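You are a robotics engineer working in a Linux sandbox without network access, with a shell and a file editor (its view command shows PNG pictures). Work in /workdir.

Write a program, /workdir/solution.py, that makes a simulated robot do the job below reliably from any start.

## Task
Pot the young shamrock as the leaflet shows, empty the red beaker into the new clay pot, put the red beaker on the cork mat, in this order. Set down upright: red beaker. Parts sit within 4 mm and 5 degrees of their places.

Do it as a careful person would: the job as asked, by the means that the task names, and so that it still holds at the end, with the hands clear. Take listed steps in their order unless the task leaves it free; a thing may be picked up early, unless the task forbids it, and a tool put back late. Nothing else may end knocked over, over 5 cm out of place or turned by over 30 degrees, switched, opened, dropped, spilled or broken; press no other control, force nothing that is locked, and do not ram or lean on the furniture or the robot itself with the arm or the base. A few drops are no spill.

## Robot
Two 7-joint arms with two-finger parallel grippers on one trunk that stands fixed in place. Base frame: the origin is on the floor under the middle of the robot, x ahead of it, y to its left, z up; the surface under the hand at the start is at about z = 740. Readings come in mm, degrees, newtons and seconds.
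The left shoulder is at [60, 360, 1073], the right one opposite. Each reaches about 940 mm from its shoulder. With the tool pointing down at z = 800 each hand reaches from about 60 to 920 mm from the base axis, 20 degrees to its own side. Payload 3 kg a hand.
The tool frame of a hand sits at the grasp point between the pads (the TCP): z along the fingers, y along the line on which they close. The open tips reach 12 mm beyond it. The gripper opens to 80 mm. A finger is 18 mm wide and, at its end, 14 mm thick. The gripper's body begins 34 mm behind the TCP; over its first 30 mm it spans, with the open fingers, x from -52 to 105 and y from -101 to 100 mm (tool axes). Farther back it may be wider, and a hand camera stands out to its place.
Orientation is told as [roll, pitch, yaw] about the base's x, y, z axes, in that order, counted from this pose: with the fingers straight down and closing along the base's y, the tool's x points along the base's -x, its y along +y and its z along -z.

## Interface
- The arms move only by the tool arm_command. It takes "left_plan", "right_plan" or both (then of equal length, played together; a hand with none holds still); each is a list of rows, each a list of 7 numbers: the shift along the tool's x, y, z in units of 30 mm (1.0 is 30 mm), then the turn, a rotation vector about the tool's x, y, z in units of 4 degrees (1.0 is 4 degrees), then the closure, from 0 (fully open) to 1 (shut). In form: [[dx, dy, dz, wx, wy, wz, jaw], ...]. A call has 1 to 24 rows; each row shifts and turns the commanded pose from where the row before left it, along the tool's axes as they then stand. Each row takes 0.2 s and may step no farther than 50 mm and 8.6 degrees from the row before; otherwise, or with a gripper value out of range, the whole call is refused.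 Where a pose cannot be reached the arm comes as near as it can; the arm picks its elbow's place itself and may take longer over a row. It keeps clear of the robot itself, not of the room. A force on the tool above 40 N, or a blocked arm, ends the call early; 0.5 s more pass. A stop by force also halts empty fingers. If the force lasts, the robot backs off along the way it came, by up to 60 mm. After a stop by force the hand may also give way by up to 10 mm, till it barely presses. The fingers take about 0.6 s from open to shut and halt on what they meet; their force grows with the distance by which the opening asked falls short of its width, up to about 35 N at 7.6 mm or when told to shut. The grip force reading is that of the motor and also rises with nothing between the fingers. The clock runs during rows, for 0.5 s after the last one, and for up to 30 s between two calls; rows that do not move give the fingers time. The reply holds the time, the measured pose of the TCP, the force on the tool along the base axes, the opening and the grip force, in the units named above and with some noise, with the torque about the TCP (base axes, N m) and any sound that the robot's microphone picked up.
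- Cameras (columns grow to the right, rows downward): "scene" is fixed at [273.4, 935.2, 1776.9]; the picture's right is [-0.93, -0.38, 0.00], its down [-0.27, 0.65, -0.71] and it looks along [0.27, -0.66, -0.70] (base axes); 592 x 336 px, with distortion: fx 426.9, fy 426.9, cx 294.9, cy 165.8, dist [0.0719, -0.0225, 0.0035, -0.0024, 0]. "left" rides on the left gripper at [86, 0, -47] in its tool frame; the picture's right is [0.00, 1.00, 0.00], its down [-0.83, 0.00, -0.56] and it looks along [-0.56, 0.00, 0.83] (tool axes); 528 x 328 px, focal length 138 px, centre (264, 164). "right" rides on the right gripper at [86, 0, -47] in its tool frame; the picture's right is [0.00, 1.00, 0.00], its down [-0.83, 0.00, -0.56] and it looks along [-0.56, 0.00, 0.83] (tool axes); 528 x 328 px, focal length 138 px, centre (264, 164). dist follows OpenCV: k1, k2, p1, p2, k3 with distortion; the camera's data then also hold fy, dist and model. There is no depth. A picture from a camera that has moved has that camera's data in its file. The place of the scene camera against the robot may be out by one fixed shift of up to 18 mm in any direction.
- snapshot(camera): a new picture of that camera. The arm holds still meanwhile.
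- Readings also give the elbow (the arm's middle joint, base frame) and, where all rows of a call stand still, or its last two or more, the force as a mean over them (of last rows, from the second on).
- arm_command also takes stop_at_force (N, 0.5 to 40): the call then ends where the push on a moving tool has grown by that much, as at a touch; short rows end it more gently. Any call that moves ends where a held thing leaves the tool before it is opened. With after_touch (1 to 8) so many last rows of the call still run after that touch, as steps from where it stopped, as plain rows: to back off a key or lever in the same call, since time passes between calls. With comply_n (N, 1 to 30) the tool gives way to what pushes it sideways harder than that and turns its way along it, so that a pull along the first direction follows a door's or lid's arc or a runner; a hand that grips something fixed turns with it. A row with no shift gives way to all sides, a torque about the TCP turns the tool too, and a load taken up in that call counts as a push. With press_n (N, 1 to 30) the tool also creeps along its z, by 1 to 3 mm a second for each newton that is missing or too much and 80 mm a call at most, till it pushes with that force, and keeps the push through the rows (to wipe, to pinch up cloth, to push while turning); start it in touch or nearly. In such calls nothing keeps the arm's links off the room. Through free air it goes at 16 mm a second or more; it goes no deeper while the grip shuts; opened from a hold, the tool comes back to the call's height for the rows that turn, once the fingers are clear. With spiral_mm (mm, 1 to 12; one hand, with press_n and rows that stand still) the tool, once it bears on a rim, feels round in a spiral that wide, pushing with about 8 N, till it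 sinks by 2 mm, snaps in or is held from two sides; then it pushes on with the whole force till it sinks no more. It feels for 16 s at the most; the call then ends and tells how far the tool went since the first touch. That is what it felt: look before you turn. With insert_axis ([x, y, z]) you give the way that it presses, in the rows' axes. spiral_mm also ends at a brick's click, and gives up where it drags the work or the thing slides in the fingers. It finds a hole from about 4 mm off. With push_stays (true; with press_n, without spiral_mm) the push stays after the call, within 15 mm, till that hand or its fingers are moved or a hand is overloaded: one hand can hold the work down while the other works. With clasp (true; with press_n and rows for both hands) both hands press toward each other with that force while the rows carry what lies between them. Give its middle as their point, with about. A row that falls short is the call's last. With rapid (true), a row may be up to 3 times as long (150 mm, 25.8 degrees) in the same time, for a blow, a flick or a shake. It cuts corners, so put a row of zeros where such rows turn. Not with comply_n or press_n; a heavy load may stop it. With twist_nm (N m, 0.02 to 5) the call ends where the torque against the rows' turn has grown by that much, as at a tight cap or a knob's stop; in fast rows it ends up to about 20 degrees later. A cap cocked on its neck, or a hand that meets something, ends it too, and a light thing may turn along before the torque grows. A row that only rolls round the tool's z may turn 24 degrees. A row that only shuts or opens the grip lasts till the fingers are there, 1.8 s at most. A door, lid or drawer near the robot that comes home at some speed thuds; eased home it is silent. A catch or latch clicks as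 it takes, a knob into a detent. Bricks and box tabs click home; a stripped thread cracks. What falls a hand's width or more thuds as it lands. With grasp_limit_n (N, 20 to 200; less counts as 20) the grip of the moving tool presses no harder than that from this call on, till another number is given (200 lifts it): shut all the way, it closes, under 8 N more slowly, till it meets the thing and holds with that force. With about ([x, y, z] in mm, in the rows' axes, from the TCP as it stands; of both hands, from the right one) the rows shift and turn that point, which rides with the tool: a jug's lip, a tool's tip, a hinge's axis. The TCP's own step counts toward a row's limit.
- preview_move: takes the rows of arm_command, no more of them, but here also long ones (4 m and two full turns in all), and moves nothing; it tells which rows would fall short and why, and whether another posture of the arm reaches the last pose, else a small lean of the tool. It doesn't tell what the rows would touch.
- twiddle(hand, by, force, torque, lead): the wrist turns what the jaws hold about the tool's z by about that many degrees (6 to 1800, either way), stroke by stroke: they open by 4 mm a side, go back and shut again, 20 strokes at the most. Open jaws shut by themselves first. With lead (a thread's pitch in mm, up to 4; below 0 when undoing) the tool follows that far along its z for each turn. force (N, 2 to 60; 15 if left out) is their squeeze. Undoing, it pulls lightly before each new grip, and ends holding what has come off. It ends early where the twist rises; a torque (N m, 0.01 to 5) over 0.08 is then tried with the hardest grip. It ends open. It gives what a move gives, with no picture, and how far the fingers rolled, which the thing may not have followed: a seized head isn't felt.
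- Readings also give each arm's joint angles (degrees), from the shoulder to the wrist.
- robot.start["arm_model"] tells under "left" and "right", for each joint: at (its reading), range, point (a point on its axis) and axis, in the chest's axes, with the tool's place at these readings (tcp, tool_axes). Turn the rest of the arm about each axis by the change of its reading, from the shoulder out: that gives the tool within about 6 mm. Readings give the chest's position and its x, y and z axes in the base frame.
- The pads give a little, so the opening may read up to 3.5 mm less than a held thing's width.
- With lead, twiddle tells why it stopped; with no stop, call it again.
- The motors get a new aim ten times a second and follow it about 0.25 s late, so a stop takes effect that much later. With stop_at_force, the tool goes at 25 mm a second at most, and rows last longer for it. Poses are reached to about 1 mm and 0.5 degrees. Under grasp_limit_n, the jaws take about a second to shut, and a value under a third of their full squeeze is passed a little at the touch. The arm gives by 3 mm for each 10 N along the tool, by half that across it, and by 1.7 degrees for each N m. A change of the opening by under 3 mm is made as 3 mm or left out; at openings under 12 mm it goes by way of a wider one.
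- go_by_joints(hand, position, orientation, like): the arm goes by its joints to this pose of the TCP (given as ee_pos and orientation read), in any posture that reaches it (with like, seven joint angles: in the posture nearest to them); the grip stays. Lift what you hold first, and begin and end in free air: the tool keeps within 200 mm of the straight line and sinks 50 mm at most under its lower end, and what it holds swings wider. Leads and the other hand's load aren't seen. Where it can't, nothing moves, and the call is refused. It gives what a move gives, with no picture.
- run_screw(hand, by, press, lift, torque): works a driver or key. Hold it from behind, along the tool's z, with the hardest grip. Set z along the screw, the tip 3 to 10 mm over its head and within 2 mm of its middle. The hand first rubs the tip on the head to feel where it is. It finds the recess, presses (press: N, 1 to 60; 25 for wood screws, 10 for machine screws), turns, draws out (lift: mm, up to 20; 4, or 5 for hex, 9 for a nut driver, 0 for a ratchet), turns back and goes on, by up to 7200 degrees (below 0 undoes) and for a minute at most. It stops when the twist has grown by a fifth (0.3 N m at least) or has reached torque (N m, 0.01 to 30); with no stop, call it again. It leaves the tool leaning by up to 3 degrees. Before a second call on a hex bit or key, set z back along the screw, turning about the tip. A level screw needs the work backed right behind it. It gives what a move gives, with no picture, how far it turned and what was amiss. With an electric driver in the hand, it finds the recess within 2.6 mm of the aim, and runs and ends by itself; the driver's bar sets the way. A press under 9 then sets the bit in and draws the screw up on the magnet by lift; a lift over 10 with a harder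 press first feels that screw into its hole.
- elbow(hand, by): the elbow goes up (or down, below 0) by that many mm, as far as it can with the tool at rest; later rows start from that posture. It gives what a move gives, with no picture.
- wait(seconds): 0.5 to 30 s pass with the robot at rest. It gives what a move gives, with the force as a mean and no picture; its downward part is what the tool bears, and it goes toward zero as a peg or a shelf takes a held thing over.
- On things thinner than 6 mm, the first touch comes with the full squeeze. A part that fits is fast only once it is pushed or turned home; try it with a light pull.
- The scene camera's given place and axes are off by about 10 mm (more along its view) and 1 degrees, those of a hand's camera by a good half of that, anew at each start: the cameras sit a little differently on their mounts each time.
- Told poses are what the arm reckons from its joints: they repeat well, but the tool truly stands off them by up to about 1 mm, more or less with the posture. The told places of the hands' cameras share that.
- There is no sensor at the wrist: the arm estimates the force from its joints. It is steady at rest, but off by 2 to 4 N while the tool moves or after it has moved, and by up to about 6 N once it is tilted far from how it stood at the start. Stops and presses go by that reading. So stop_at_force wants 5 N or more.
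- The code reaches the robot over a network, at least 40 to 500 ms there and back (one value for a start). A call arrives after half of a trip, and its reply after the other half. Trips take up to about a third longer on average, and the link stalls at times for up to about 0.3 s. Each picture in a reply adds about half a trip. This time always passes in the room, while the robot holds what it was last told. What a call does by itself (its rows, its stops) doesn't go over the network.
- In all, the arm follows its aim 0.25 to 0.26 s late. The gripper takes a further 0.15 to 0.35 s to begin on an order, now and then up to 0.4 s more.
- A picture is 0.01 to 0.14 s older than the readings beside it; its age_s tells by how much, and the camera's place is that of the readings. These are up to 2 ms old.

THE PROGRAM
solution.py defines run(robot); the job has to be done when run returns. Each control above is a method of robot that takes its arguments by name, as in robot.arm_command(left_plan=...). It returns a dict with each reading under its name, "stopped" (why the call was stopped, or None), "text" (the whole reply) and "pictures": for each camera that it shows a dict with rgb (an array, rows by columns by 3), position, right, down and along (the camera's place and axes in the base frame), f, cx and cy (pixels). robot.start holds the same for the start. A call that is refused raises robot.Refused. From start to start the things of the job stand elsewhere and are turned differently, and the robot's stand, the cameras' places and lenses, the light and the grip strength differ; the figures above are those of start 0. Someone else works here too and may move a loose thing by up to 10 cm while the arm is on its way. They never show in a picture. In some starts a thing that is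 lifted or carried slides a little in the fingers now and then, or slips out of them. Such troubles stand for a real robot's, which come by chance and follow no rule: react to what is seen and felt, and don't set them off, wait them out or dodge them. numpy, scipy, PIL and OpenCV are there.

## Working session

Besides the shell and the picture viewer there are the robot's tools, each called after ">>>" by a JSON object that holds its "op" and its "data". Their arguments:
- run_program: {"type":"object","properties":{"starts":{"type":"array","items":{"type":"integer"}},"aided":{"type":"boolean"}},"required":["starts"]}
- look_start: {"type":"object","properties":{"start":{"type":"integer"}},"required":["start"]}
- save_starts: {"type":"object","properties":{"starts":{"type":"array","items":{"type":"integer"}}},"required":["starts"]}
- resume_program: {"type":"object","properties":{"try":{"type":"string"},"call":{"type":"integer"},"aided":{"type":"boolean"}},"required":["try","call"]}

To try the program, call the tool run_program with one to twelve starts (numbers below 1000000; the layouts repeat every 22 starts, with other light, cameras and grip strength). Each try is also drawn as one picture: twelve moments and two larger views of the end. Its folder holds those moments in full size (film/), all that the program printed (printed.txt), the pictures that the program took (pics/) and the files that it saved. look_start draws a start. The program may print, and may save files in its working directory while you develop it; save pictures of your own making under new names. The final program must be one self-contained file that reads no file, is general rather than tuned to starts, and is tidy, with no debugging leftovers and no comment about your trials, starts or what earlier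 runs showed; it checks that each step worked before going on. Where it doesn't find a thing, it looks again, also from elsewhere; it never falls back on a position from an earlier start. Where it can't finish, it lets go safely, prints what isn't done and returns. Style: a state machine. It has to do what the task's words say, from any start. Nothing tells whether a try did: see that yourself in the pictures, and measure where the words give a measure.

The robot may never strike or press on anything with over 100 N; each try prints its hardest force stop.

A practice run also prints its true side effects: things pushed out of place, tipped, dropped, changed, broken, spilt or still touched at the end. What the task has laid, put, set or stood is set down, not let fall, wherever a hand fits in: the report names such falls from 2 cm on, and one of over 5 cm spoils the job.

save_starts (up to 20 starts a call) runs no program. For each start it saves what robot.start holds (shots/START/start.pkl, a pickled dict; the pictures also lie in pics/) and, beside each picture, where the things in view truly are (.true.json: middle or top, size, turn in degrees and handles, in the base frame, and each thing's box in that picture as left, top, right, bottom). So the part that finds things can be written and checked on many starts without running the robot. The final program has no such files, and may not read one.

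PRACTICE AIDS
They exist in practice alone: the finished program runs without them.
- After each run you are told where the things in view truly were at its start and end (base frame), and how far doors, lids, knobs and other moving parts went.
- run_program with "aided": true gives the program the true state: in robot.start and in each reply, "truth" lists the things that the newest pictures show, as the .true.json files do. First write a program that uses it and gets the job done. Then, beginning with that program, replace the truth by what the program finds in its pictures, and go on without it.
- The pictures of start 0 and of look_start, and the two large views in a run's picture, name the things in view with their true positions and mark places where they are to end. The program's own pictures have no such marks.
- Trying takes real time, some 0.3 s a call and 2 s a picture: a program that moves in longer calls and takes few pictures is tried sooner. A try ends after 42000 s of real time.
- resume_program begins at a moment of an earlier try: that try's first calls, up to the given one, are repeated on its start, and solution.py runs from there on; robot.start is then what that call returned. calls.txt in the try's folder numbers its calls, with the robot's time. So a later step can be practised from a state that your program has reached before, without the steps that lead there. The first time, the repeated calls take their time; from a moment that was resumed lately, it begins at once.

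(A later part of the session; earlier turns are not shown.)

```bash
cd /workdir; cat src/40_planner.py
```

```text
# ------------------------------------------------------------------------------------------------------- grips

# A way to take a thing: the tool's pose in the thing's frame, and how much it is disliked.
Grip = namedtuple("Grip", "tool cost")

# How a thing is handled: its grips, the jaws' opening before the grip, on the thing and by stages after it, the
# squeeze, how far above its seat it may be let go where the hand fits no deeper, and its play in the tool's axes.
# The beaker may cling to one pad, so the jaws close in on it once more to nudge it off.
Handling = namedtuple("Handling", "grips gap widths release squeeze drop play")

# The hand does not reach the pot's floor. A disc that falls flat may skid far aside, so it is let go tipped.
TIPPED = 9.0

# How far things move along their x while they are let go: away from a hand at the rim, or toward a low edge.
DRIFTS = {"saucer": -0.7, "pot": -0.5, "drainage disc": -0.3, "coir disc": 1.7}


def wall_grips(point, azimuth, lean, depth, sways=(0,)):
    """One finger on each side of a wall that faces an azimuth; the fingers lean inward and may sway along it."""
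    return [Grip(backed(frame(point, leaning(azimuth + 180, lean) @ turning(UP * side) @ turning((0, sway, 0))),
                        abs(sway) / 7 - depth), abs(sway) / 20) for side in (90, -90) for sway in sways]


def disc_grips(height):
    """The more the hand leans in the pot, the farther the disc has to fall; the last leans only serve to fetch it."""
    return [Grip(backed(frame(UP * (height - 4 + max(0, lean - 12) / 7), leaning(0, TIPPED + lean, camera_up)), 10),
                 abs(lean) / 5) for lean in (0, 7, -7, 14, -14, 19, 25, 31) for camera_up in (False, True)]


def tuft_grip(azimuth, radius, aside, height, skew, lean, cost):
    """A pinch on one tuft of leaves: the root ball is too soft to be gripped."""
    place = radius * heading(azimuth) + aside * heading(azimuth + 90) + UP * height
    return Grip(frame(place, leaning(azimuth + 180 + skew, lean)), cost)


HANDLING = {
    "stand": Handling([grip for azimuth, radius in ((0, 77.7), (90, 77.7), (180, 77.7), (270, 93.6)) for grip in
                       wall_grips(RECESS + radius * heading(azimuth) + UP * 21, azimuth, 0, 0, (0, 20, -20))],
                      68, (17, 56), (66,), 200, 0, (6, 1, 4, 3, 6, 2)),
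    "saucer": Handling(wall_grips((68.7, 0, 26.4), 0, 27, 2), 22, (2.5, 9), (18,), 200, 20, (6, 0.7, 4, 5, 8, 2)),
    "pot": Handling(wall_grips((67.5, 0, 86), 0, 7, 5), 34, (4.5, 12), (24,), 200, 0, (6, 1, 4, 8, 8, 2)),
    "drainage disc": Handling(disc_grips(12), 78, (51, 58), (57, 62), 20, 36, (3, 1, 3, 0, 0, 0)),
    "coir disc": Handling(disc_grips(13), 78, (51, 58), (57, 62), 20, 24, (3, 1, 3, 0, 0, 0)),
    "shamrock": Handling([tuft_grip(17, 13, -1.5, 104, -11, 22, 0), tuft_grip(17, 13, -1.5, 104, -11, 29, 0.3),
                          tuft_grip(165, 12, 2, 110, -4, 23, 2), tuft_grip(165, 12, 2, 110, -4, 29, 2.3),
                          tuft_grip(235, 13.5, 0, 105, -13, 13, 6), tuft_grip(306, 14, -6, 107, -13, 15, 10),
                          tuft_grip(306, 14, -6, 107, -13, 24, 12), tuft_grip(91, 8, 0, 109, -18, 15, 16)],
                         80, (28, 41), (44, 80), 20, 0, (4, 4, 1, 3, 3, 0)),
    "label": Handling([Grip(frame(UP * height, leaning(90, lean)), cost)
                       for lean, height, cost in ((20, 38, 0), (28, 38, 1), (35, 38, 2), (13, 42, 1.5), (7, 47, 3),
                                                  (19, 48, 3), (28, 48, 3), (-19, 48, 3), (-28, 48, 3))],
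                      72, (52, 57), (68,), 200, 0, (3, 0.5, 3, 0.5, 6, 1)),
    "beaker": Handling([Grip(backed(frame(UP * 58, leaning(0, 86, True)), 2), 0)],
                       80, (49, 58), (80, 62, 80), 200, 0, (6, 0.5, 2, 1, 8, 1)),
}
DISCS = ("drainage disc", "coir disc")
ROUND = ("saucer", "pot", *DISCS, "beaker")

# The pour: at each tilt of the beaker, how far its lip is from the pot's axis and above the pot's foot, and where it
# is in its sweep along the rim. Soil heaps up steeply, so the lip goes to and fro while most of it flows.
POUR = np.array([(0, 104, 250, 1), (30, 94, 226, 1), (60, 76, 168, 1), (80, 64, 122, 1), (100, 62, 93, 1),
                 (115, 62, 97, 1), (117.5, 63, 98, 0), (120, 63.5, 100, 1), (122.5, 64, 102, 0), (125, 65, 105, 1),
                 (127.5, 66, 108, 0), (140, 73, 124, 0)])
LEAD_IN = (0, 0.5, 1, 1.5, 2, 3)
LEG = 6
STAGES = np.transpose([np.interp([*LEAD_IN, *4 + np.arange(7 * LEG + 1) / LEG], range(len(POUR)), column)
                       for column in POUR.T])
LIP = np.array([29.0, 0.0, 140.0])

# One heap would reach the rim, so the soil goes to two places. The stages at which the lip is midway in its sweep,
# and at which half of the soil is out.
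MIDWAY, HALF = len(LEAD_IN) + 3 * LEG // 2, len(LEAD_IN) + 3 * LEG

# The ways to pour: where the lip ends, seen from the shamrock, on which side the hand is, and how wide the sweep is.
# The best come first: a narrow sweep makes a high heap, and the last crumbs glance off leaves that reach far out.
POURS = sorted(product(range(0, 360, 10), (90, -90, 60, -60), (65, 48, 30)),
               key=lambda pour: FOLIAGE[pour[0] // 10] - pour[2] / 2)


def spins(pose, step=15):
    return np.array([pose @ upright(yaw=yaw) for yaw in range(0, 360, step)])


def aspects(name, pose):
    """The poses that a thing may be said to have: a round one has many."""
    return spins(pose, 6 if name in DISCS else 15) if name in ROUND else pose[None]


def placings(name, pose):
    """The goals of setting a thing down. A goal is a sequence of the thing's poses."""
    return (spins(pose) if name in ROUND + ("shamrock",) else pose[None])[:, None]


def seatings(name, pose):
    """The goals of bringing a thing to its seat."""
    tip = frame((-DRIFTS.get(name, 0.0), 0, 0), turning((0, TIPPED * (name in DISCS), 0)))
    return placings(name, pose) @ tip


def nudgings(name, disc, seat):
    """The goals of pushing a disc in the pot to its seat with the label's stem, which gets deeper than a finger."""
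    goals = []
    for skew, lean, face in product((0, 15, -15, 30, -30), (28, 24, 32), (0, 180)):
        line = upright(*place_of(disc), bearing(place_of(seat - disc)) - 90 + skew)
        way = place_of(inverse(line) @ seat)[1]
        # The stem's face meets the disc's upper edge 5 mm above the stem's end.
        touch = frame((0, -SHAPES[name].radius, SHAPES[name].height), turning((-lean, 0, 0))) @ frame((0, -2, -5))
        goals.append([line @ shifted(touch, (0, y, 0)) @ upright(yaw=face) for y in (max(-1.0, way - 6.0), way)])
    return np.array(goals)


def pourings(world, earlier=None):
    """The goals of pouring, well away from an earlier one."""
    def stage(side, sweep, tilt, radius, height, share):
        # The beaker is skewed so that the hand stays off the leaves, and rolled so that the hand need not go so far.
        sense = np.sign(side)
        lip = upright(yaw=sense * sweep * share) @ upright(-radius, 0, height, -13 * sense)
        roll = side + (85 * sense - side) * share * sweep / 100
        return lip @ frame(axes=turning((0, tilt, 0))) @ upright(*-LIP, roll)

    swings = {kind: np.array([stage(*kind, *row) for row in STAGES]) for kind in {pour[1:] for pour in POURS}}
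    goals = np.array([upright(*place_of(world["pot"]), yaw_of(world["shamrock"]) + end + 180) @ swings[side, sweep]
                      for end, side, sweep in POURS])
    if earlier is None:
        return goals
    return goals[np.linalg.norm(apply((goals - earlier)[:, MIDWAY], LIP[None])[:, 0], axis=1) > 72]


# ---------------------------------------------------------------------------------------------------- planning

STANDOFF = 45.0

Transfer = namedtuple("Transfer", "cost arm name start grip joints goals")
Delivery = namedtuple("Delivery", "path goal")


def densified(poses, step=25.0, turn=10.0):
    dense = [poses[0]]
    for first, second in zip(poses, poses[1:]):
        count = int(max(np.divide(apart(first, second), (step, turn)))) + 1
        dense += [blend(first, second, share / count) for share in range(1, count + 1)]
    return np.array(dense)


def aloft(tool):
    """A tool pose, raised until the hand passes over everything on the table."""
    return shifted(tool, UP * max(0.0, TABLE + 350 - 100 * tool[2, 2] ** 2 - tool[2, 3]))


def assess(arm, tools, riders, world, margin):
    """The cost of each sequence of tool poses, infinite if it is out of reach or too tight, and its first posture."""
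    count, length = tools.shape[:2]
    costs, joints, gaps = np.full(count, np.inf), np.zeros((count, 7)), np.zeros(count)
    near = np.linalg.norm(place_of(backed(tools, HAND)) - arm.chain.shoulder, axis=-1).max(axis=1) < REACH
    gaps[near] = [world.clearance(sequence, riders).min() for sequence in tools[near]]
    free = gaps >= margin * arm.caution
    if free.any():
        postures, strain = arm.chain.solve(tools[free].reshape(-1, 4, 4), arm.caution)
        strain[arm.chain.clearance(postures, world) < 6 * arm.caution] = np.inf
        costs[free] = strain.reshape(-1, length).max(axis=1) + 20 / (gaps[free] + 5)
        joints[free] = postures[::length]
    return costs, joints


def passable(arm, joints, tools, world):
    """The last posture on a way through tool poses; None if the arm cannot follow it or would touch something."""
    postures, strain = arm.chain.trace(joints, densified(tools), arm.caution)
    free = np.isfinite(strain) and arm.chain.clearance(postures, world).min() > 5 * arm.caution - 1
    return postures[-1] if free else None


def assess_picks(arm, name, starts, grip, world):
    tools = starts @ grip
    before = backed(tools, STANDOFF)
    keys = np.stack([tools, before, shifted(before, UP * 60), np.array([aloft(tool) for tool in before])], axis=1)
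    return assess(arm, keys, gripper_points(HANDLING[name].gap), world.without(name), 2.0)


def assess_goals(arm, name, goals, grip, world):
    """The cost and first posture of each goal, and the goals raised to where the hand fits.

    Goals of several poses come in the order of their merit.
    """
    handling, world = HANDLING[name], world.without(name)
    riders = gripper_points(handling.release[-1])
    if goals.shape[1] > 1:
        riders = np.vstack([gripper_points(handling.widths[1]), apply(inverse(grip), SHAPES[name].skin)])
        costs, joints = assess(arm, goals[:, ::3] @ grip, riders, world.without(*DISCS), 1.0)
        for k in np.flatnonzero(np.isfinite(costs)):
            costs[k] += np.inf if passable(arm, joints[k], goals[k] @ grip, world) is None else 0.0
        return costs + np.linspace(0, 15, len(goals)), joints, goals
    goals, tight = goals.copy(), np.ones(len(goals), bool)
    # A thing that has slid upward in the jaws may have to drop that much farther.
    slide = max(0.0, min(each.tool[2, 3] for each in handling.grips) - grip[2, 3])
    for _ in range(int(handling.drop + slide) // 2):
        tight[tight] = world.clearance(goals[tight, 0] @ grip, riders, 3.0) < 1.5
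        if not tight.any():
            break
        goals[tight, 0, 2, 3] += 2
    tools = goals[:, 0] @ grip
    return (*assess(arm, np.stack([tools, backed(tools, STANDOFF)], axis=1), riders, world, 1.5), goals)


def carry_path(name, start, end, turn, nod, grip, world):
    """Poses of a thing from start to end: it turns about the vertical, nods on the way and passes low over others."""
    count = int(max(np.linalg.norm(place_of(end - start)[:2]) / 25, abs(turn) / 10, nod / 4)) + 2
    turned = frame(place_of(start), turning(UP * turn) @ start[:3, :3])
    shares = np.linspace(0, 1, count)[:, None]
    track = np.array([blend(turned, end, share) for share in shares])
    nods = np.minimum(1.0, 2 * np.sin(np.pi * shares)) * (0, nod, 0)
    track[:, :3, :3] = turning((shares - 1) * turn * UP) @ track[:, :3, :3] @ turning(nods)
    riders = np.vstack([SHAPES[name].skin, apply(grip, gripper_points(HANDLING[name].widths[1]))])
    track[1:-1, 2, 3] = min(start[2, 3], end[2, 3])
    tight = np.ones(count, bool)
    while tight.any():
        tight[tight] = world.clearance(track[tight], riders) < 22
        track[tight, 2, 3] += 8
    heights = maximum_filter1d(track[:, 2, 3], 5)
    track[:, 2, 3] = np.minimum(np.maximum.accumulate(heights), np.maximum.accumulate(heights[::-1])[::-1])
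    return track


def deliver(arm, joints, name, start, goal, grip, world):
    """The way on which an arm takes a held thing from its pose to just above a goal; None if there is none."""
    world = world.without(name)
    turn = wrapped(yaw_of(goal[0]) - yaw_of(start))
    turns = [turn, turn - 360 * np.sign(turn)][:1 + (abs(turn) > 90)]
    # A level hand gets from pointing left to pointing right only by nodding, which the deep beaker allows.
    for nod, turn in product((0, 60) if name == "beaker" else (0,), turns):
        path = carry_path(name, start, goal[0], turn, nod, grip, world)
        if passable(arm, joints, np.concatenate([[start], path, goal]) @ grip, world) is not None:
            return Delivery(path, goal)
    return None


def posture_change(first, second):
    return np.abs(first - second) @ (0.3, 0.3, 1.0, 0.3, 1.5, 0.5, 0.5)


def plan_delivery(arm, name, start, goals, world):
    """The best way to one of the goals for the thing that an arm holds."""
    grip = inverse(start) @ arm.pose
    costs, joints, goals = assess_goals(arm, name, goals, grip, world)
    costs += posture_change(joints, arm.joints) + np.linalg.norm(place_of(goals[:, 0] - start), axis=1) / 100
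    ways = (deliver(arm, arm.joints, name, start, goals[k], grip, world)
            for k in np.argsort(costs)[:12] if np.isfinite(costs[k]))
    return next(filter(None, ways), None)


def plan_transfer(arms, name, goals, world):
    """The best arm and grip to take a thing to one of the goals; None if there is none."""
    starts, options = aspects(name, world[name]), []
    for arm, grip in product(arms, HANDLING[name].grips):
        pick_costs, picks = assess_picks(arm, name, starts, grip.tool, world)
        if np.isfinite(pick_costs).any():
            goal_costs, places, raised_goals = assess_goals(arm, name, goals, grip.tool, world)
            costs = grip.cost + pick_costs[:, None] + goal_costs + posture_change(picks[:, None], places)
            options += [(Transfer(costs[i, j], arm, name, starts[i], grip.tool, picks[i], goals), raised_goals[j])
                        for i, j in zip(*np.nonzero(np.isfinite(costs)))]
    for transfer, goal in sorted(options, key=lambda option: option[0].cost)[:25]:
        arm, tool = transfer.arm, transfer.start @ transfer.grip
        before = backed(tool, STANDOFF)
        if (passable(arm, transfer.joints, [tool, before, aloft(before)], world.without(name)) is not None
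                and deliver(arm, transfer.joints, name, transfer.start, goal, transfer.grip, world)):
            return transfer
    return None


def free_spots(name, world, ground):
    """Places on the known ground where a thing can be put aside, and the room round it there."""
    spots = raised(grid_of(TABLE_REGION, 20.0), TABLE).reshape(-1, 3)
    spots = spots[[cv2.pointPolygonTest(ground, tuple(spot[:2]), True) > 0.7 * SHAPES[name].radius for spot in spots]]
    room = np.min([world.without(name).distance(spots + UP * z, 180.0, table=False) for z in (3, 80)], axis=0)
    room -= SHAPES[name].radius
    return spots[room > 14], room[room > 14]


def spread_spots(arms, name, world, ground, central):
    """A few free spots, well apart: the roomy and near ones first, and if asked those that both arms reach."""
    spots, room = free_spots(name, world, ground)
    reaches = [np.linalg.norm((spots - arm.chain.shoulder)[:, :2], axis=1) for arm in arms]
    reach = np.max(reaches, axis=0) if central else np.min(reaches, axis=0) + 30
    costs = np.maximum(reach, 730) / 30 + 100 / room + np.linalg.norm(spots - place_of(world[name]), axis=1) / 300
    for _ in range(8):
        if np.isfinite(costs).any():
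            spot = spots[costs.argmin()]
            costs[np.linalg.norm(spots - spot, axis=1) < 55] = np.inf
            yield spot


def pickable(arms, name, world):
    return any(np.isfinite(assess_picks(arm, name, aspects(name, world[name]), grip.tool, world)[0]).any()
               for arm, grip in product(arms, HANDLING[name].grips))


def plan_detour(arms, name, goals, world, ground, other, limit):
    """Put the thing itself, or another one that is in its way, aside, so that the transfer costs less than a limit."""
    if not pickable(arms, other, world):
        return None
    for spot in spread_spots(arms, other, world, ground, other == name):
        options = []
        for yaw in range(0, 360, 60) if other == name == "shamrock" else [0]:
            aside = upright(*spot, yaw)
            second = plan_transfer(arms, name, goals, world.moved(other, aside))
            if second and second.cost < limit:
                any_turn = other in ROUND or other != name
                options.append((second.cost, placings(other, aside) if any_turn else aside[None, None]))
        for _, asides in sorted(options, key=lambda option: option[0]):
            first = plan_transfer(arms, other, asides, world)
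            if first:
                return first
    return None


def plan_clearing(arms, name, goals, world, ground, loose):
    """Where no single detour helps, put the loose thing that is nearest to the thing or its goal farther away."""
    def nearness(place):
        return min(np.linalg.norm((place - place_of(pose))[:2]) for pose in (world[name], goals[0, -1]))

    for other in sorted(set(loose) - {name}, key=lambda other: nearness(place_of(world[other]))):
        for spot in spread_spots(arms, other, world, ground, False):
            if nearness(spot) > max(220.0, nearness(place_of(world[other])) + 50):
                transfer = plan_transfer(arms, other, placings(other, frame(spot)), world)
                if transfer:
                    return transfer
    return None


def plan_step(arms, name, goals, world, ground, loose):
    """The next transfer toward taking a thing to a goal; it may put a loose thing, or this one, aside first."""
    direct = plan_transfer(arms, name, goals, world)
    if direct and direct.cost < 15:
        return direct
    limit = direct.cost - 6 if direct else np.inf
    for other in loose:
        freed = other != name and plan_transfer(arms, name, goals, world.without(other))
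        detour = freed and freed.cost < limit and plan_detour(arms, name, goals, world, ground, other, limit)
        if detour:
            return detour
    relay = name in loose and plan_detour(arms, name, goals, world, ground, name, limit)
    return relay or direct or plan_clearing(arms, name, goals, world, ground, loose)


def assembled(world, stand):
    return World({**world, "stand": stand, **{name: stand @ seat for name, seat in SEATS.items()}})


def workable(arms, world, stand):
    """Whether, with the stand in this pose, a disc can be nudged any way, the label put in and the soil poured."""
    def easy(name, goals, world):
        transfer = plan_transfer(arms, name, goals, world)
        return transfer and transfer.cost < 16

    done = assembled(world, stand).without("beaker").moved("label", world["label"])
    disc, grip = done["drainage disc"], HANDLING["beaker"].grips[0].tool
    return (easy("label", (stand @ SEATS["label"])[None, None], done)
            and all(easy("label", nudgings("drainage disc", shifted(disc, 4 * heading(azimuth)), disc),
                         done.without("shamrock")) for azimuth in range(0, 360, 90))
            and any(np.isfinite(assess_goals(arm, "beaker", pourings(done), grip, assembled(done, stand))[0]).any()
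                    for arm in arms))


def plan_stand(arms, world, ground):
    """The smallest move of the stand that makes it workable; None if there is none."""
    def effort(stand):
        distance, turn = apart(stand, world["stand"])
        reach = min(np.linalg.norm(place_of(stand) - arm.chain.shoulder) for arm in arms)
        return distance / 44 + turn / 26 + 3 * (distance > 45 or turn > 27) + reach / 200

    stands = [shifted(world["stand"], distance * heading(azimuth)) @ upright(yaw=turn)
              for distance in (0, 30, 44, 70, 100, 140) for azimuth in range(0, 360 if distance else 1, 30)
              for turn in (0, 13, -13, 26, -26, 50, -50, 90, -90, 135, -135, 180)]
    skin = SHAPES["stand"].skin
    for stand in sorted(stands, key=effort) if pickable(arms, "stand", world) else ():
        if (min(cv2.pointPolygonTest(ground, tuple(p[:2]), True) for p in apply(stand, skin[::7])) > -15
                and world.without("stand").clearance(stand[None], skin, table=False)[0] > 10
                and workable(arms, world, stand)):
            transfer = plan_transfer(arms, "stand", stand[None, None], world)
            if transfer:
                return transfer
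    return None


def plan_view(arm, eye, target, world):
    """The easiest tool pose that has the camera at the eye with the target well in view, and its posture."""
    axes = [leaning(azimuth, lean) for azimuth in range(0, 360, 20) for lean in (-28, -14, 0, 14)]
    tools = np.array([frame(eye - a @ LENS, a) for a in axes if (a @ GAZE) @ unit(target - eye) > 0.925])
    costs, joints = assess(arm, tools[:, None], gripper_points(80), world, 12.0)
    best = np.argmin(costs + posture_change(joints, arm.joints))
    return (tools[best], joints[best]) if np.isfinite(costs[best]) else None


def plan_peek(arm, name, start, target, side, world):
    """The way to a pose from which the camera of a loaded hand sees the target past one side of the load."""
    grip = inverse(start) @ arm.pose
    goals = []
    for axes in (spins(start) @ grip)[:, :3, :3]:
        eye = target - 380 * unit(axes @ (GAZE + (0, 0.9 * side, 0)) - 0.3 * UP)
        goals.append([frame(eye - axes @ LENS, axes) @ inverse(grip)])
    return plan_delivery(arm, name, start, np.array(goals), world)
```

```bash
cd /workdir; cat /tmp/br2.py; cat /tmp/br3.py; cat /tmp/sl.py; cat debug_tail.py
```

```text
import re,glob,sys,os
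sys.path.insert(0,'/workdir')
from show import *
D=[]
for d in sorted(glob.glob('/workdir/runs/*/')):
    r=d.split('/')[-2]
    if int(r[:3])<68 or not os.path.exists(d+'log.txt'): continue
    for l in open(d+'log.txt'):
        m=re.match(r' *([\d.]+) #\d+ weigh_up v(\d+) True o5[2-4]',l)
        if m and os.path.exists(d+'v%03d.pkl'%int(m.group(2))):
            raw=pickle.load(open(d+'v%03d.pkl'%int(m.group(2)),'rb'))
            if 'beaker' not in raw['load'] or 'beaker' not in raw['truth']: continue
            v=vload(r,m.group(2)); pose=v.load['beaker']
            true=apply(inverse(pose),np.array([v.truth['beaker']['centre']],float))[0,2]-70
            away = bearing(v.tool[:3, 2] @ pose[:3, :3]); heights = np.arange(115.0, 165.0, 0.25)
            wall = np.array([28.5 * heading(away + a) for a in range(-50, 51, 5)])[:, None] + heights[:, None] * UP
            red = v.sample(v.likeness("beaker"), v.project(apply(pose, wall)))
            D.append((r,int(m.group(2)),pose[2,2],true,red.astype(np.float16)))
pickle.dump(D,open('/workdir/tmp/brim.pkl','wb'))
import pickle,numpy as np
D=pickle.load(open('/workdir/tmp/brim.pkl','rb')); H=np.arange(115,165,.25)
tipped=np.array([d[2]<.5 for d in D]); T=np.array([d[3] for d in D]); print(len(D),tipped.sum())
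for w in (4,6,8,10):
  for thr in (.5,.25):
    for q in (50,75,90):
        S=np.array([np.percentile(H[np.cumsum(d[4][10-w:11+w].astype(float)-thr,axis=1).argmax(axis=1)],q)-140.6 for d in D]); e=S-T
        print(w*5,thr,q,'upright med %.1f sd %.1f lo %d hi %d | tipped med %.1f lo %d hi %d'%(np.median(e[~tipped]),e[~tipped].std(),(e[~tipped]<-3).sum(),(e[~tipped]>3).sum(),np.median(e[tipped]),(e[tipped]<-3).sum(),(e[tipped]>3).sum()),[(D[k][0][-3:],D[k][1],round(e[k])) for k in np.flatnonzero(e>3)][:5])
import re,glob,sys,pickle,numpy as np,os
sys.path.insert(0,'/workdir')
for m in sorted(glob.glob('/workdir/src/*.py')): exec(open(m).read())
tot=0
for d in sorted(glob.glob('/workdir/runs/*/')):
    r=d.split('/')[-2]
    if int(r[:3])<68 or not os.path.exists(d+'log.txt'): continue
    L=open(d+'log.txt').read()
    if 'survey' not in L or 'TRUEMISS' not in L: continue
    tot+=1; out=[]; prev=None
    for l in L.split('\n'):
        if 'choose ==' in l: prev=None
        if 'left the tool' in l: out.append('OUT(%s)'%l.split()[0])
        m=re.match(r' *([\d.]+) #\d+ weigh_up v(\d+) True',l)
        if m and os.path.exists(d+'v%03d.pkl'%int(m.group(2))):
            v=pickle.load(open(d+'v%03d.pkl'%int(m.group(2)),'rb')); k=list(v['load'])[0]
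            p=apply(inverse(v['tool']),np.array([v['truth'][k]['centre']],float))[0]; t=float(m.group(1))
            if prev and np.linalg.norm(p-prev[0])>3: out.append('%s%s@%.0f/%.0fs'%(k[:4],np.round(p-prev[0]).astype(int).tolist(),t,t-prev[1]))
            prev=(p,t)
    if out: print(r,' '.join(out).replace(', ',','))
print(tot)


import pickle as _pk, traceback as _tb, time as _time
def tilt_of(pose): return np.degrees(np.arccos(np.clip(pose[2, 2], -1.0, 1.0)))
_NAMES={'wooden pot stand':'stand','yellow name label':'label','glazed saucer':'saucer','new clay pot':'pot','drainage disc':'drainage disc','coir disc':'coir disc','young shamrock':'shamrock','red beaker':'beaker','cork mat':'mat','little label block':'block','leaflet':'leaflet'}
class _Spy:
    def __init__(s,r):
        s.r=r; s.start=r.start; s.Refused=r.Refused; s.T={}; s.U={}; s.t=0; s.job=None; s.f=open('log.txt','w'); s.n=0; s.views=0; s.take(r.start,'start',{})
    def log(s,*a): print('%5.1f #%d'%(s.t,s.n),*a,file=s.f,flush=True)
    def take(s,rep,what,kw):
        s.t=rep.get('time_s',s.t); j=s.job
        if rep.get('stopped'): s.log('   STOP',what,str(rep['stopped'])[:90])
        txt=rep.get('text','')
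        for line in txt.split('\n'):
            if any(w in line.lower() for w in ('sound','heard','short','spiral','felt')): s.log('   TEXT',line[:5],line[line.find('can:')+4:][:110] if 'can:' in line else line[:160],np.round(rep.get(j.arm.side+'_joint angles',0)) if j and j.arm else '')
        for t in rep.get('truth') or []:
            k=_NAMES.get(t['name'])
            if 'tuft' in t['name']: s.U[t['name'][:3]]=t
            if not k or 'centre' not in t: continue
            o=s.T.get(k); s.T[k]=t
            if o and j and not (j.name==k and j.arm and j.arm.closure==1):
                d=np.subtract(t['centre'],o['centre'])
                if np.linalg.norm(d[:2])>2.5: s.log('   MOVED',k,o['centre'],d,'yaw',t['yaw']-o['yaw'],'tilt',t['tilt'],what,'tcp',np.round(place_of(j.arm.pose)-o['centre']) if j.arm else '', '->',np.round(np.subtract(rep.get(j.arm.side+'_ee_pos',(0,0,0)),o['centre'])) if j.arm else '')
    def __getattr__(s,n):
        f=getattr(s.r,n)
        def g(**k):
            s.n+=1
            try: rep=f(**k)
            except s.Refused as e: s.log('   REFUSED',n,str(e)[:150]); raise
            s.take(rep,n,k); return rep
        return g
    def err(s,k,P):
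        t=s.T.get(k)
        if not t or P is None: return '?'
        h={'shamrock':23,'leaflet':0}.get(k,SHAPES[k].height/2); d=apply(P,UP[None]*h)[0]-t['centre']
        per={'stand':360,'mat':90,'label':360,'shamrock':360}.get(k)
        return 'e(%.1f,%.1f,%.1f'%tuple(d)+(' y%.0f'%((yaw_of(P)-t['yaw']+per/2)%per-per/2) if per else '')+(' t%.0f/%d'%(tilt_of(P),t['tilt']) if t['tilt'] or tilt_of(P)>.5 else '')+')'
    def miss(s,k):
        if k not in s.T or 'stand' not in s.T: return ''
        b=s.T['mat' if k=='beaker' else 'stand']; t=s.T[k]; P=upright(*b['centre'][:2],740,b['yaw'])@SEATS.get(k,np.eye(4))
        return 'TRUEMISS (%.1f,%.1f) z%d tilt%d'%(*((t['centre']-place_of(P))@P[:3,:3])[:2],t['foot_top_z'][0],t['tilt'])
def run(robot):
    S=_Spy(robot); job=S.job=Job(S); G=globals(); last={}
    def wrapf(n):
        f=G[n]
        def g(*a,**k):
            r=f(*a,**k); last[n]=r; return r
        G[n]=g
    for n in ('fit','fit_foliage','search','measure','fit_holes','fit_brim'): wrapf(n)
    def F(k,w='measure'):
        r=last.get('fit',{}).get(k) if w=='fit' else last.get(w); return 's%.2f/%d %s'%(r.support,r.count,S.err(k,r.pose)) if r else ''
    def wrap(n,after):
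        f=getattr(job,n)
        def g(*a,**k):
            t0=_time.process_time(); r=f(*a,**k); m=after(r,*a)
            if m is not None: S.log(n,m,'(%.0fs cpu)'%(_time.process_time()-t0) if n=='choose' else '')
            return r
        g.__name__=n; setattr(job,n,g)
    def looked(v,arm):
        S.views+=1
        if SAVE: _pk.dump(dict(rgb=v.rgb.astype(np.uint8),told=v.told,f=v.focal,c=v.centre,tool=v.tool,opening=v.opening,joints=arm.joints,load=dict(v.load),mount=v.camera.mount,white=v.camera.white,side=arm.side,world=dict(job.world),truth=dict(S.T)),open('v%03d.pkl'%S.views,'wb'))
    wrap('look',looked)
    nm=lambda r:getattr(r,'__name__',r)
    wrap('survey',lambda r:' '.join(k[:4]+S.err(k,p) for k,p in job.world.items() if k!='leaflet')+' mounts %s'%[np.round(place_of(c.mount),1).tolist() for c in job.cameras.values()])
    wrap('choose',lambda r:r and '== %s: %s %s grip%d cost%.0f %s'%(job.todo[0],job.name,job.arm.side,[np.allclose(g.tool,job.transfer.grip) for g in HANDLING[job.name].grips].index(True),job.transfer.cost,'' if job.asides is None else 'ASIDE %s'%np.round(place_of(job.asides[0,0]))))
    for n in ('approach','carry','divert','pour','recover'): wrap(n,lambda r:'-> '+nm(r) if nm(r) in('recover','divert','choose') else None)
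    def slid():
        t=S.T.get(job.name); n=inverse(job.transfer.grip); h={'shamrock':23}.get(job.name,SHAPES[job.name].height/2)
        return np.round(apply(inverse(job.arm.pose),np.array([t['centre']]))[0]-apply(n,UP[None]*h)[0],1) if t else ''
    wrap('grasp',lambda r:'open %.1f -> %s intool %s'%(job.arm.opening,nm(r),slid()))
    wrap('set_down',lambda r:'-> %s goal z%.0f %s'%(nm(r),job.delivery.goal[0,2,3],S.miss(job.name)))
    jd=job.judge
    def judge():
        k=job.todo[0]
        if k!='soil' and job.miss()<20:
            B=job.world['stand']; S.log('SEEN',k,'%.1f'%job.miss(),'seen (%.1f,%.1f)'%tuple((place_of(job.world[k]-B@SEATS[k])@B[:3,:3])[:2]) if k in SEATS else '',S.miss(k),'yaw %.0f'%yaw_of(B))
        return jd()
    job.judge=judge
    wrap('confirm',lambda r,k,v:'v%d %s %s %s'%(S.views,k,r,F(k))) 
    wrap('weigh_up',lambda r,v:'v%d %s o%.1f prior%s %s'%(S.views,r,v.opening,S.err(job.name,v.load[job.name]),F(job.name,'fit_brim' if job.name=='beaker' else 'measure')))
    wrap('examine',lambda r,k,*a:'v%d %s %s '%(S.views,k,bool(r))+('%.2f %s'%(last['fit_foliage'].support,S.err(k,last['fit_foliage'].pose)) if k=='shamrock' and 'fit_foliage' in last else F(k)))
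    wrap('find',lambda r,k,*a:None if r and job.ground is None else 'v%d %s %s %.2f %s'%(S.views,k,r,last['search'][1],F(k,'fit_holes' if k[0]=='d' else 'fit')))
    wrap('seek',lambda r,k:'v%d %s %s %s'%(S.views,k,bool(r),S.err(k,job.world.get(k))))
    wrap('watch',lambda r,v:'v%d doubted %s'%(S.views,job.doubted) if job.doubted else None)
    ffs=job.feel_for_slot
    def feel(tool):
        n=S.n; r=ffs(tool); S.log('DABS',(S.n-n+1)//3,None if r is None else np.round(place_of(r-tool)@job.delivery.goal[0,:3,:3],1)[:2],'tilt',S.T['label']['tilt']); return r
    job.feel_for_slot=feel
    wrap('travel',lambda r,*a:None if r else 'FAILED')
    pour=job.pour
    def poured():
        G_=pourings(job.world); k_=np.abs(G_-job.delivery.goal)[:,:,:2].sum(axis=(1,2,3)).argmin(); R=apply(job.delivery.goal[-1],ring(29,140)); az=bearing(R[R[:,2].argmin()]-place_of(job.world['pot'])); S.log('POUR',POURS[k_],'az %.0f plant-rel %.0f'%(az,(az-S.T['shamrock']['yaw'])%360),S.err('pot',job.world['pot']),S.err('beaker',job.arm.pose@job.held),S.miss('shamrock')); r=pour(); S.log('POURED',S.miss('shamrock'),S.miss('coir disc'),S.miss('pot')); return r
    job.pour=poured
    nud=job.nudge
    def nudged():
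        k=job.todo[0]; a=S.miss(k); g=job.delivery.goal; r=nud(); S.log('NUDGE',k,a,'>',S.miss(k),'way %.1f az %.0f'%(apart(*g)[0],bearing(place_of(g[1]-g[0]))-S.T['stand']['yaw']),nm(r),S.miss('pot')); return r
    job.nudge=nudged
    rel=job.release
    def release():
        k=job.name
        if not job.holding() or not job.delivery: return rel()
        cen=lambda:np.array(S.T[k]['centre'],float)
        g=place_of(job.delivery.goal[0])+UP*{'shamrock':23}.get(k,SHAPES[k].height/2); a=cen(); t=S.T[k]['tilt']; o=job.arm.opening; P=job.arm.pose; rel(); b=cen()
        y=unit((job.delivery.goal[0] if k in DISCS else P)[:3,1]*(1,1,0))*(-1 if k in DISCS else 1); ax=np.column_stack([np.cross(UP,y),y,UP])
        S.log('REL',k[:4],'g%d'%[np.allclose(x.tool,job.transfer.grip) for x in HANDLING[k].grips].index(True),'o%.1f t%d'%(o,t),*np.round((a-g)@ax,1),'>',*np.round((b-g)@ax,1))
    job.release=release
    HOOK(job,S)
    try: job.run()
    except Exception: S.log(_tb.format_exc()); print(_tb.format_exc()[-300:])
    if not job.todo and AFTER:
        pot=place_of(job.world['pot'])
        for d in ((0,0,290),(-110,-90,250),(-110,90,250)): job.look_from(pot+d,pot+UP*40)
        job.park(job.arm)
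    S.log('END todo',job.todo,job.flaws,' '.join(k[:4]+' '+S.miss(k)[9:] for k in list(SEATS)+['beaker']))
SAVE=AFTER=True
def HOOK(job,S): pass
```

```bash
cd /workdir; timeout 500 python3 /tmp/br3.py 2>&1 | tail -40; cat sm.sh; cat mkresume.py
```

```text
589 185
20 0.5 50 upright med -0.3 sd 1.0 lo 10 hi 0 | tipped med -1.3 lo 38 hi 0 []
20 0.5 75 upright med -0.1 sd 1.1 lo 8 hi 2 | tipped med -0.9 lo 13 hi 0 [('327', 136, 10), ('328', 113, 3)]
20 0.5 90 upright med 0.0 sd 1.7 lo 6 hi 17 | tipped med -0.7 lo 9 hi 0 [('t17', 50, 6), ('325', 57, 4), ('327', 96, 3), ('327', 100, 8), ('327', 101, 8)]
20 0.25 50 upright med -0.2 sd 1.0 lo 7 hi 1 | tipped med -0.9 lo 22 hi 0 [('328', 113, 3)]
20 0.25 75 upright med 0.1 sd 2.0 lo 7 hi 26 | tipped med -0.7 lo 9 hi 0 [('327', 96, 9), ('327', 100, 9), ('327', 101, 8), ('327', 105, 7), ('327', 106, 9)]
20 0.25 90 upright med 0.2 sd 2.6 lo 6 hi 47 | tipped med -0.6 lo 7 hi 1 [('t16', 83, 3), ('t17', 50, 13), ('t17', 51, 6), ('t19', 81, 14), ('317', 87, 4)]
30 0.5 50 upright med -0.4 sd 1.0 lo 9 hi 0 | tipped med -1.0 lo 21 hi 0 []
30 0.5 75 upright med -0.2 sd 1.0 lo 7 hi 0 | tipped med -0.9 lo 10 hi 0 []
30 0.5 90 upright med 0.0 sd 1.5 lo 5 hi 14 | tipped med -0.7 lo 5 hi 0 [('t17', 50, 4), ('t17', 51, 4), ('325', 58, 4), ('327', 100, 7), ('327', 101, 7)]
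30 0.25 50 upright med -0.3 sd 1.0 lo 8 hi 0 | tipped med -0.9 lo 12 hi 0 []
30 0.25 75 upright med 0.0 sd 1.5 lo 5 hi 13 | tipped med -0.7 lo 7 hi 0 [('327', 96, 9), ('327', 100, 8), ('327', 101, 8), ('327', 105, 7), ('327', 106, 9)]
30 0.25 90 upright med 0.3 sd 2.4 lo 4 hi 46 | tipped med -0.6 lo 4 hi 1 [('t17', 50, 11), ('t17', 51, 12), ('t19', 81, 14), ('317', 87, 3), ('325', 58, 4)]
40 0.5 50 upright med -0.4 sd 0.9 lo 8 hi 0 | tipped med -1.0 lo 20 hi 0 []
40 0.5 75 upright med -0.2 sd 1.0 lo 6 hi 0 | tipped med -0.9 lo 6 hi 0 []
40 0.5 90 upright med 0.1 sd 1.2 lo 2 hi 9 | tipped med -0.6 lo 1 hi 0 [('327', 100, 4), ('327', 101, 4), ('327', 106, 4), ('327', 136, 10), ('327', 167, 5)]
40 0.25 50 upright med -0.2 sd 0.9 lo 7 hi 0 | tipped med -0.9 lo 11 hi 0 []
40 0.25 75 upright med -0.0 sd 1.0 lo 4 hi 3 | tipped med -0.6 lo 2 hi 0 [('327', 136, 4), ('328', 112, 4), ('328', 113, 3)]
40 0.25 90 upright med 0.3 sd 2.2 lo 2 hi 43 | tipped med -0.5 lo 0 hi 0 [('t14', 67, 7), ('t17', 50, 6), ('t17', 51, 8), ('t19', 81, 14), ('310', 80, 4)]
50 0.5 50 upright med -0.4 sd 0.9 lo 7 hi 0 | tipped med -1.1 lo 21 hi 0 []
50 0.5 75 upright med -0.2 sd 0.9 lo 2 hi 0 | tipped med -0.9 lo 3 hi 0 []
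50 0.5 90 upright med -0.0 sd 1.1 lo 1 hi 4 | tipped med -0.6 lo 0 hi 0 [('310', 80, 3), ('310', 81, 4), ('327', 136, 10), ('328', 113, 3)]
50 0.25 50 upright med -0.3 sd 0.9 lo 5 hi 0 | tipped med -0.9 lo 8 hi 0 []
50 0.25 75 upright med -0.1 sd 1.0 lo 2 hi 1 | tipped med -0.6 lo 0 hi 0 [('328', 112, 4)]
50 0.25 90 upright med 0.2 sd 2.2 lo 1 hi 32 | tipped med -0.5 lo 0 hi 0 [('t17', 51, 4), ('t19', 81, 14), ('310', 80, 12), ('310', 81, 12), ('310', 82, 11)]
#!/bin/bash
# sm.sh RUN : condensed summary
for d in runs/$1_start*; do echo "== $d"; 
grep -E "choose" $d/log.txt | sed -E 's/.*== ([a-z]{3})[a-z ]*: ([a-z]{3})[a-z ]* (l|r)[a-z]* grip([0-9]+) cost([0-9]+) (A?).*/\1:\2\6/' | sed -E 's/^([a-z]{3}):\1/\1/' | tr '\n' ' '; echo
grep -E "NUDGE|DABS [2-9]|MOVED|->.*(recover|divert)|False|END|Error|left the tool|heard|REFUSED|FAILED" $d/log.txt | grep -vE "MOVED (drainage|coir) disc .* -(1[0-9]|2[0-9]|3[0-9])\.\] yaw" | sed -E 's/TRUEMISS //g; s/ tilt0//g; s/ e\([^)]*\)//g' | cut -c1-${2:-175}
done
# mkresume.py run view first_todo -> prints tail that restores the job's state
import sys,pickle,glob,lib0
run,i,first=sys.argv[1],int(sys.argv[2]),sys.argv[3]; cams={}
for k in range(1,i+1):
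    d=pickle.load(open('/workdir/runs/%s/v%03d.pkl'%(run,k),'rb')); cams[d['side']]=(d['mount'],d['white'])
    if k==11: g=d['world']
for k in range(i+1,200):
    if all(c[1] is not None for c in cams.values()): break
    e=pickle.load(open('/workdir/runs/%s/v%03d.pkl'%(run,k),'rb'))
    if cams[e['side']][1] is None: cams[e['side']]=(e['mount'],e['white'])
st=dict(cams={k:(m.tolist(),w.tolist()) for k,(m,w) in cams.items()},world={k:p.tolist() for k,p in d['world'].items()},g={k:p.tolist() for k,p in g.items()},side=d['side'],truth=d['truth'])
print('STATE=%r\nFIRST=%r\nMODEL=%r'%(st,first,lib0.MODEL))
print('''
_J=Job.__init__
def _init(self,robot):
    robot.start.setdefault('arm_model',MODEL); robot.start.setdefault('chest position',[0,0,1072.9]); robot.start.setdefault('chest axes',np.eye(3).tolist())
    _J(self,robot); robot.T.update(STATE['truth'])
    if 'left_ee_pos' not in self.readings: self.readings.update(robot.wait(seconds=.5))
    for a in self.arms:
        self.cameras[a].mount,self.cameras[a].white=map(np.array,STATE['cams'][a.side])
        if a.side==STATE['side']: self.arm=a
    self.world=World({k:np.array(p) for k,p in STATE['world'].items()}); self.todo=self.todo[self.todo.index(FIRST):]
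    self.ground=cv2.convexHull(np.vstack([apply(np.array(p),SHAPES[n].skin)[:,:2] for n,p in STATE['g'].items()]).astype(np.float32))
    self.survey=lambda:self.choose
Job.__init__=_init
''')
```

```bash
cd /workdir; timeout 550 python3 /tmp/sl.py 2>&1 | grep -oE "^[0-9a-z_]+|beak\[[^ ]*" | tr '\n' ' ' | sed -E 's/([0-9]{3}_start[0-9]+) ([0-9]{3}_)/\2/g' | grep -oE "[0-9]{3}_start[0-9]+( beak[^ ]*)+"; grep -E "weigh_up.*o5[234]|POUR" runs/113_start327/log.txt | head -40 | cut -c1-150
```

```text
068_start14 beak[3,0,-1]@302/9s
068_start17 beak[-5,0,0]@361/5s beak[6,0,2]@404/43s
085_start10 beak[2,2,2]@581/48s
095_start236 beak[6,0,1]@609/52s
095_start241 beak[-4,0,2]@570/6s
109_start313 beak[8,0,1]@651/43s beak[10,0,2]@724/68s
109_start317 beak[12,-1,0]@543/70s beak[8,0,5]@552/10s
113_start327 beak[5,1,0]@704/15s beak[3,0,0]@824/14s beak[5,0,-1]@870/14s beak[4,0,-1]@1100/6s beak[6,-1,0]@1114/14s
113_start328 beak[4,0,1]@857/6s
150.8 #77 weigh_up v27 True o53.6 priore(0.6,0.3,-2.0) s0.35/128 e(-0.1,-0.0,-2.2) 
156.5 #79 weigh_up v28 True o53.6 priore(1.0,-0.3,-0.2 t9/9) s0.68/129 e(-0.3,0.2,0.1 t9/9) 
200.8 #102 weigh_up v33 True o53.2 priore(-0.5,-0.9,-0.2) s1.00/110 e(-1.1,-0.9,0.1) 
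208.4 #105 weigh_up v34 True o53.2 priore(0.1,1.5,-0.6 t9/9) s0.99/108 e(0.2,1.8,-0.5 t9/9) 
257.2 #130 weigh_up v40 True o54.7 priore(0.9,1.1,5.1 y-0 t28/25) s0.86/118 e(0.8,2.5,0.7 y-0 t29/25) 
275.6 #137 weigh_up v41 True o54.7 priore(-2.2,-0.4,3.2 y0 t0/2) s0.86/118 e(-2.0,-0.3,2.9 y0 t1/2) 
385.1 #203 weigh_up v61 True o52.4 priore(0.8,0.6,-0.2) s0.55/11 e(0.8,0.6,-0.2) 
386.8 #205 weigh_up v62 True o52.4 priore(1.2,-0.2,0.2) s0.51/11 e(1.2,-0.2,0.2) 
474.5 #258 weigh_up v78 True o53.2 priore(-0.0,0.3,-0.4) s0.36/11 e(-0.0,0.3,-0.4) 
476.6 #260 weigh_up v79 True o53.2 priore(0.5,0.5,0.1) s0.52/11 e(0.5,0.5,0.1) 
585.5 #322 weigh_up v95 True o53.2 priore(-0.7,0.2,-0.2) s1.00/11 e(-0.7,0.2,-0.2) 
594.6 #324 weigh_up v96 True o53.2 priore(-1.0,-1.2,0.6 t0/4) s1.00/11 e(-1.0,-1.2,0.6 t0/4) 
600.9 #325 POUR (350, 60, 65) az 94 plant-rel 351 e(0.4,-0.2,-0.8) e(-1.4,-0.3,0.6 t0/3) TRUEMISS (-0.6,1.0) z784 tilt0
610.1 #328 weigh_up v97 True o52.8 priore(-0.3,-1.1,1.2 t100/101) s0.91/11 e(-2.6,0.5,1.7 t100/101) 
616.0 #330 weigh_up v98 True o52.8 priore(-2.3,-0.5,2.2 t115/115) s0.07/11 e(-21.3,12.8,12.9 t115/115) 
621.9 #332 weigh_up v99 True o52.8 priore(-0.2,1.5,3.3 t117/119) s0.94/11 e(0.9,7.7,6.5 t117/119) 
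635.8 #336 weigh_up v100 True o52.8 priore(-1.5,-0.5,-9.8 t0/4) s1.00/11 e(-1.5,-0.5,-1.4 t0/4) 
635.8 #336 POURED TRUEMISS (-0.6,1.0) z784 tilt0 TRUEMISS (0.5,-1.0) z771 tilt0 TRUEMISS (0.4,1.0) z752 tilt0
642.0 #338 weigh_up v101 True o52.8 priore(-1.8,-0.6,-1.4 t0/4) s1.00/11 e(-1.8,-0.6,-1.4 t0/4) 
648.1 #339 POUR (350, 60, 65) az 94 plant-rel 351 e(0.4,-0.2,-0.8) e(-1.3,-0.5,-1.5 t0/4) TRUEMISS (-0.6,1.0) z784 tilt0
657.2 #342 weigh_up v102 True o52.8 priore(-1.2,-1.1,1.6 t100/101) s0.93/11 e(-1.2,-1.1,1.6 t100/101) 
663.1 #344 weigh_up v103 True o52.8 priore(-0.8,-0.5,1.7 t115/116) s0.64/11 e(-0.8,-0.5,1.7 t115/116) 
669.0 #346 weigh_up v104 True o52.8 priore(-0.9,0.8,1.7 t117/119) s0.96/11 e(0.5,9.0,6.0 t117/119) 
683.0 #350 weigh_up v105 True o52.8 priore(-1.2,-0.9,-11.3 t0/4) s1.00/11 e(-1.3,-1.0,-2.4 t0/4) 
683.0 #350 POURED TRUEMISS (-0.6,-0.0) z784 tilt0 TRUEMISS (0.5,-1.0) z771 tilt0 TRUEMISS (0.4,1.0) z752 tilt0
688.8 #352 weigh_up v106 True o52.8 priore(-1.1,-0.9,-1.5 t0/4) s1.00/11 e(-1.1,-0.9,-1.5 t0/4) 
694.5 #353 POUR (350, 60, 65) az 94 plant-rel 351 e(0.4,-0.2,-0.8) e(-1.5,-0.5,-1.5 t0/4) TRUEMISS (-0.6,-0.0) z784 tilt0
703.8 #356 weigh_up v107 True o52.8 priore(-6.2,2.1,2.5 t100/101) s0.88/11 e(-3.7,0.3,1.9 t100/101) 
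709.7 #358 weigh_up v108 True o52.8 priore(-2.4,0.2,2.4 t115/116) s0.66/11 e(-2.4,0.2,2.4 t115/116) 
715.6 #360 weigh_up v109 True o52.8 priore(-0.1,2.4,3.1 t117/119) s0.56/11 e(1.8,13.2,8.8 t117/119) 
729.5 #364 weigh_up v110 True o52.8 priore(-1.6,-0.5,-15.2 t1/4) s1.00/11 e(-1.5,-0.5,-2.0 t1/4) 
729.5 #364 POURED TRUEMISS (0.6,-4.0) z784 tilt0 TRUEMISS (0.5,-1.0) z771 tilt0 TRUEMISS (0.4,1.0) z752 tilt0
735.6 #366 weigh_up v111 True o52.8 priore(-1.8,-1.6,-1.9 t1/4) s1.00/11 e(-1.8,-1.6,-1.9 t1/4) 
741.7 #367 POUR (350, 60, 65) az 94 plant-rel 355 e(0.4,-0.2,-0.8) e(-1.7,-0.6,-1.9 t0/4) TRUEMISS (0.6,-4.0) z784 tilt0
750.6 #370 weigh_up v112 True o52.4 priore(-3.0,-0.2,1.5 t100/101) s0.84/11 e(-3.0,-0.2,1.5 t100/101) 
756.5 #372 weigh_up v113 True o52.4 priore(-2.5,-0.7,1.8 t115/115) s0.52/11 e(-2.5,-0.7,1.8 t115/115) 
762.4 #374 weigh_up v114 True o52.4 priore(-1.0,1.7,2.1 t117/119) s0.94/11 e(0.9,12.0,7.5 t117/119) 
776.3 #378 weigh_up v115 True o52.4 priore(-2.6,-0.6,-14.4 t0/4) s1.00/11 e(-2.6,-0.6,-2.7 t0/4) 
776.3 #378 POURED TRUEMISS (0.6,-4.0) z784 tilt0 TRUEMISS (0.5,-1.0) z771 tilt0 TRUEMISS (0.4,1.0) z752 tilt0
782.6 #380 weigh_up v116 True o52.4 priore(-1.6,-0.9,-2.9 t0/4) s1.00/11 e(-1.6,-0.9,-2.9 t0/4) 
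```

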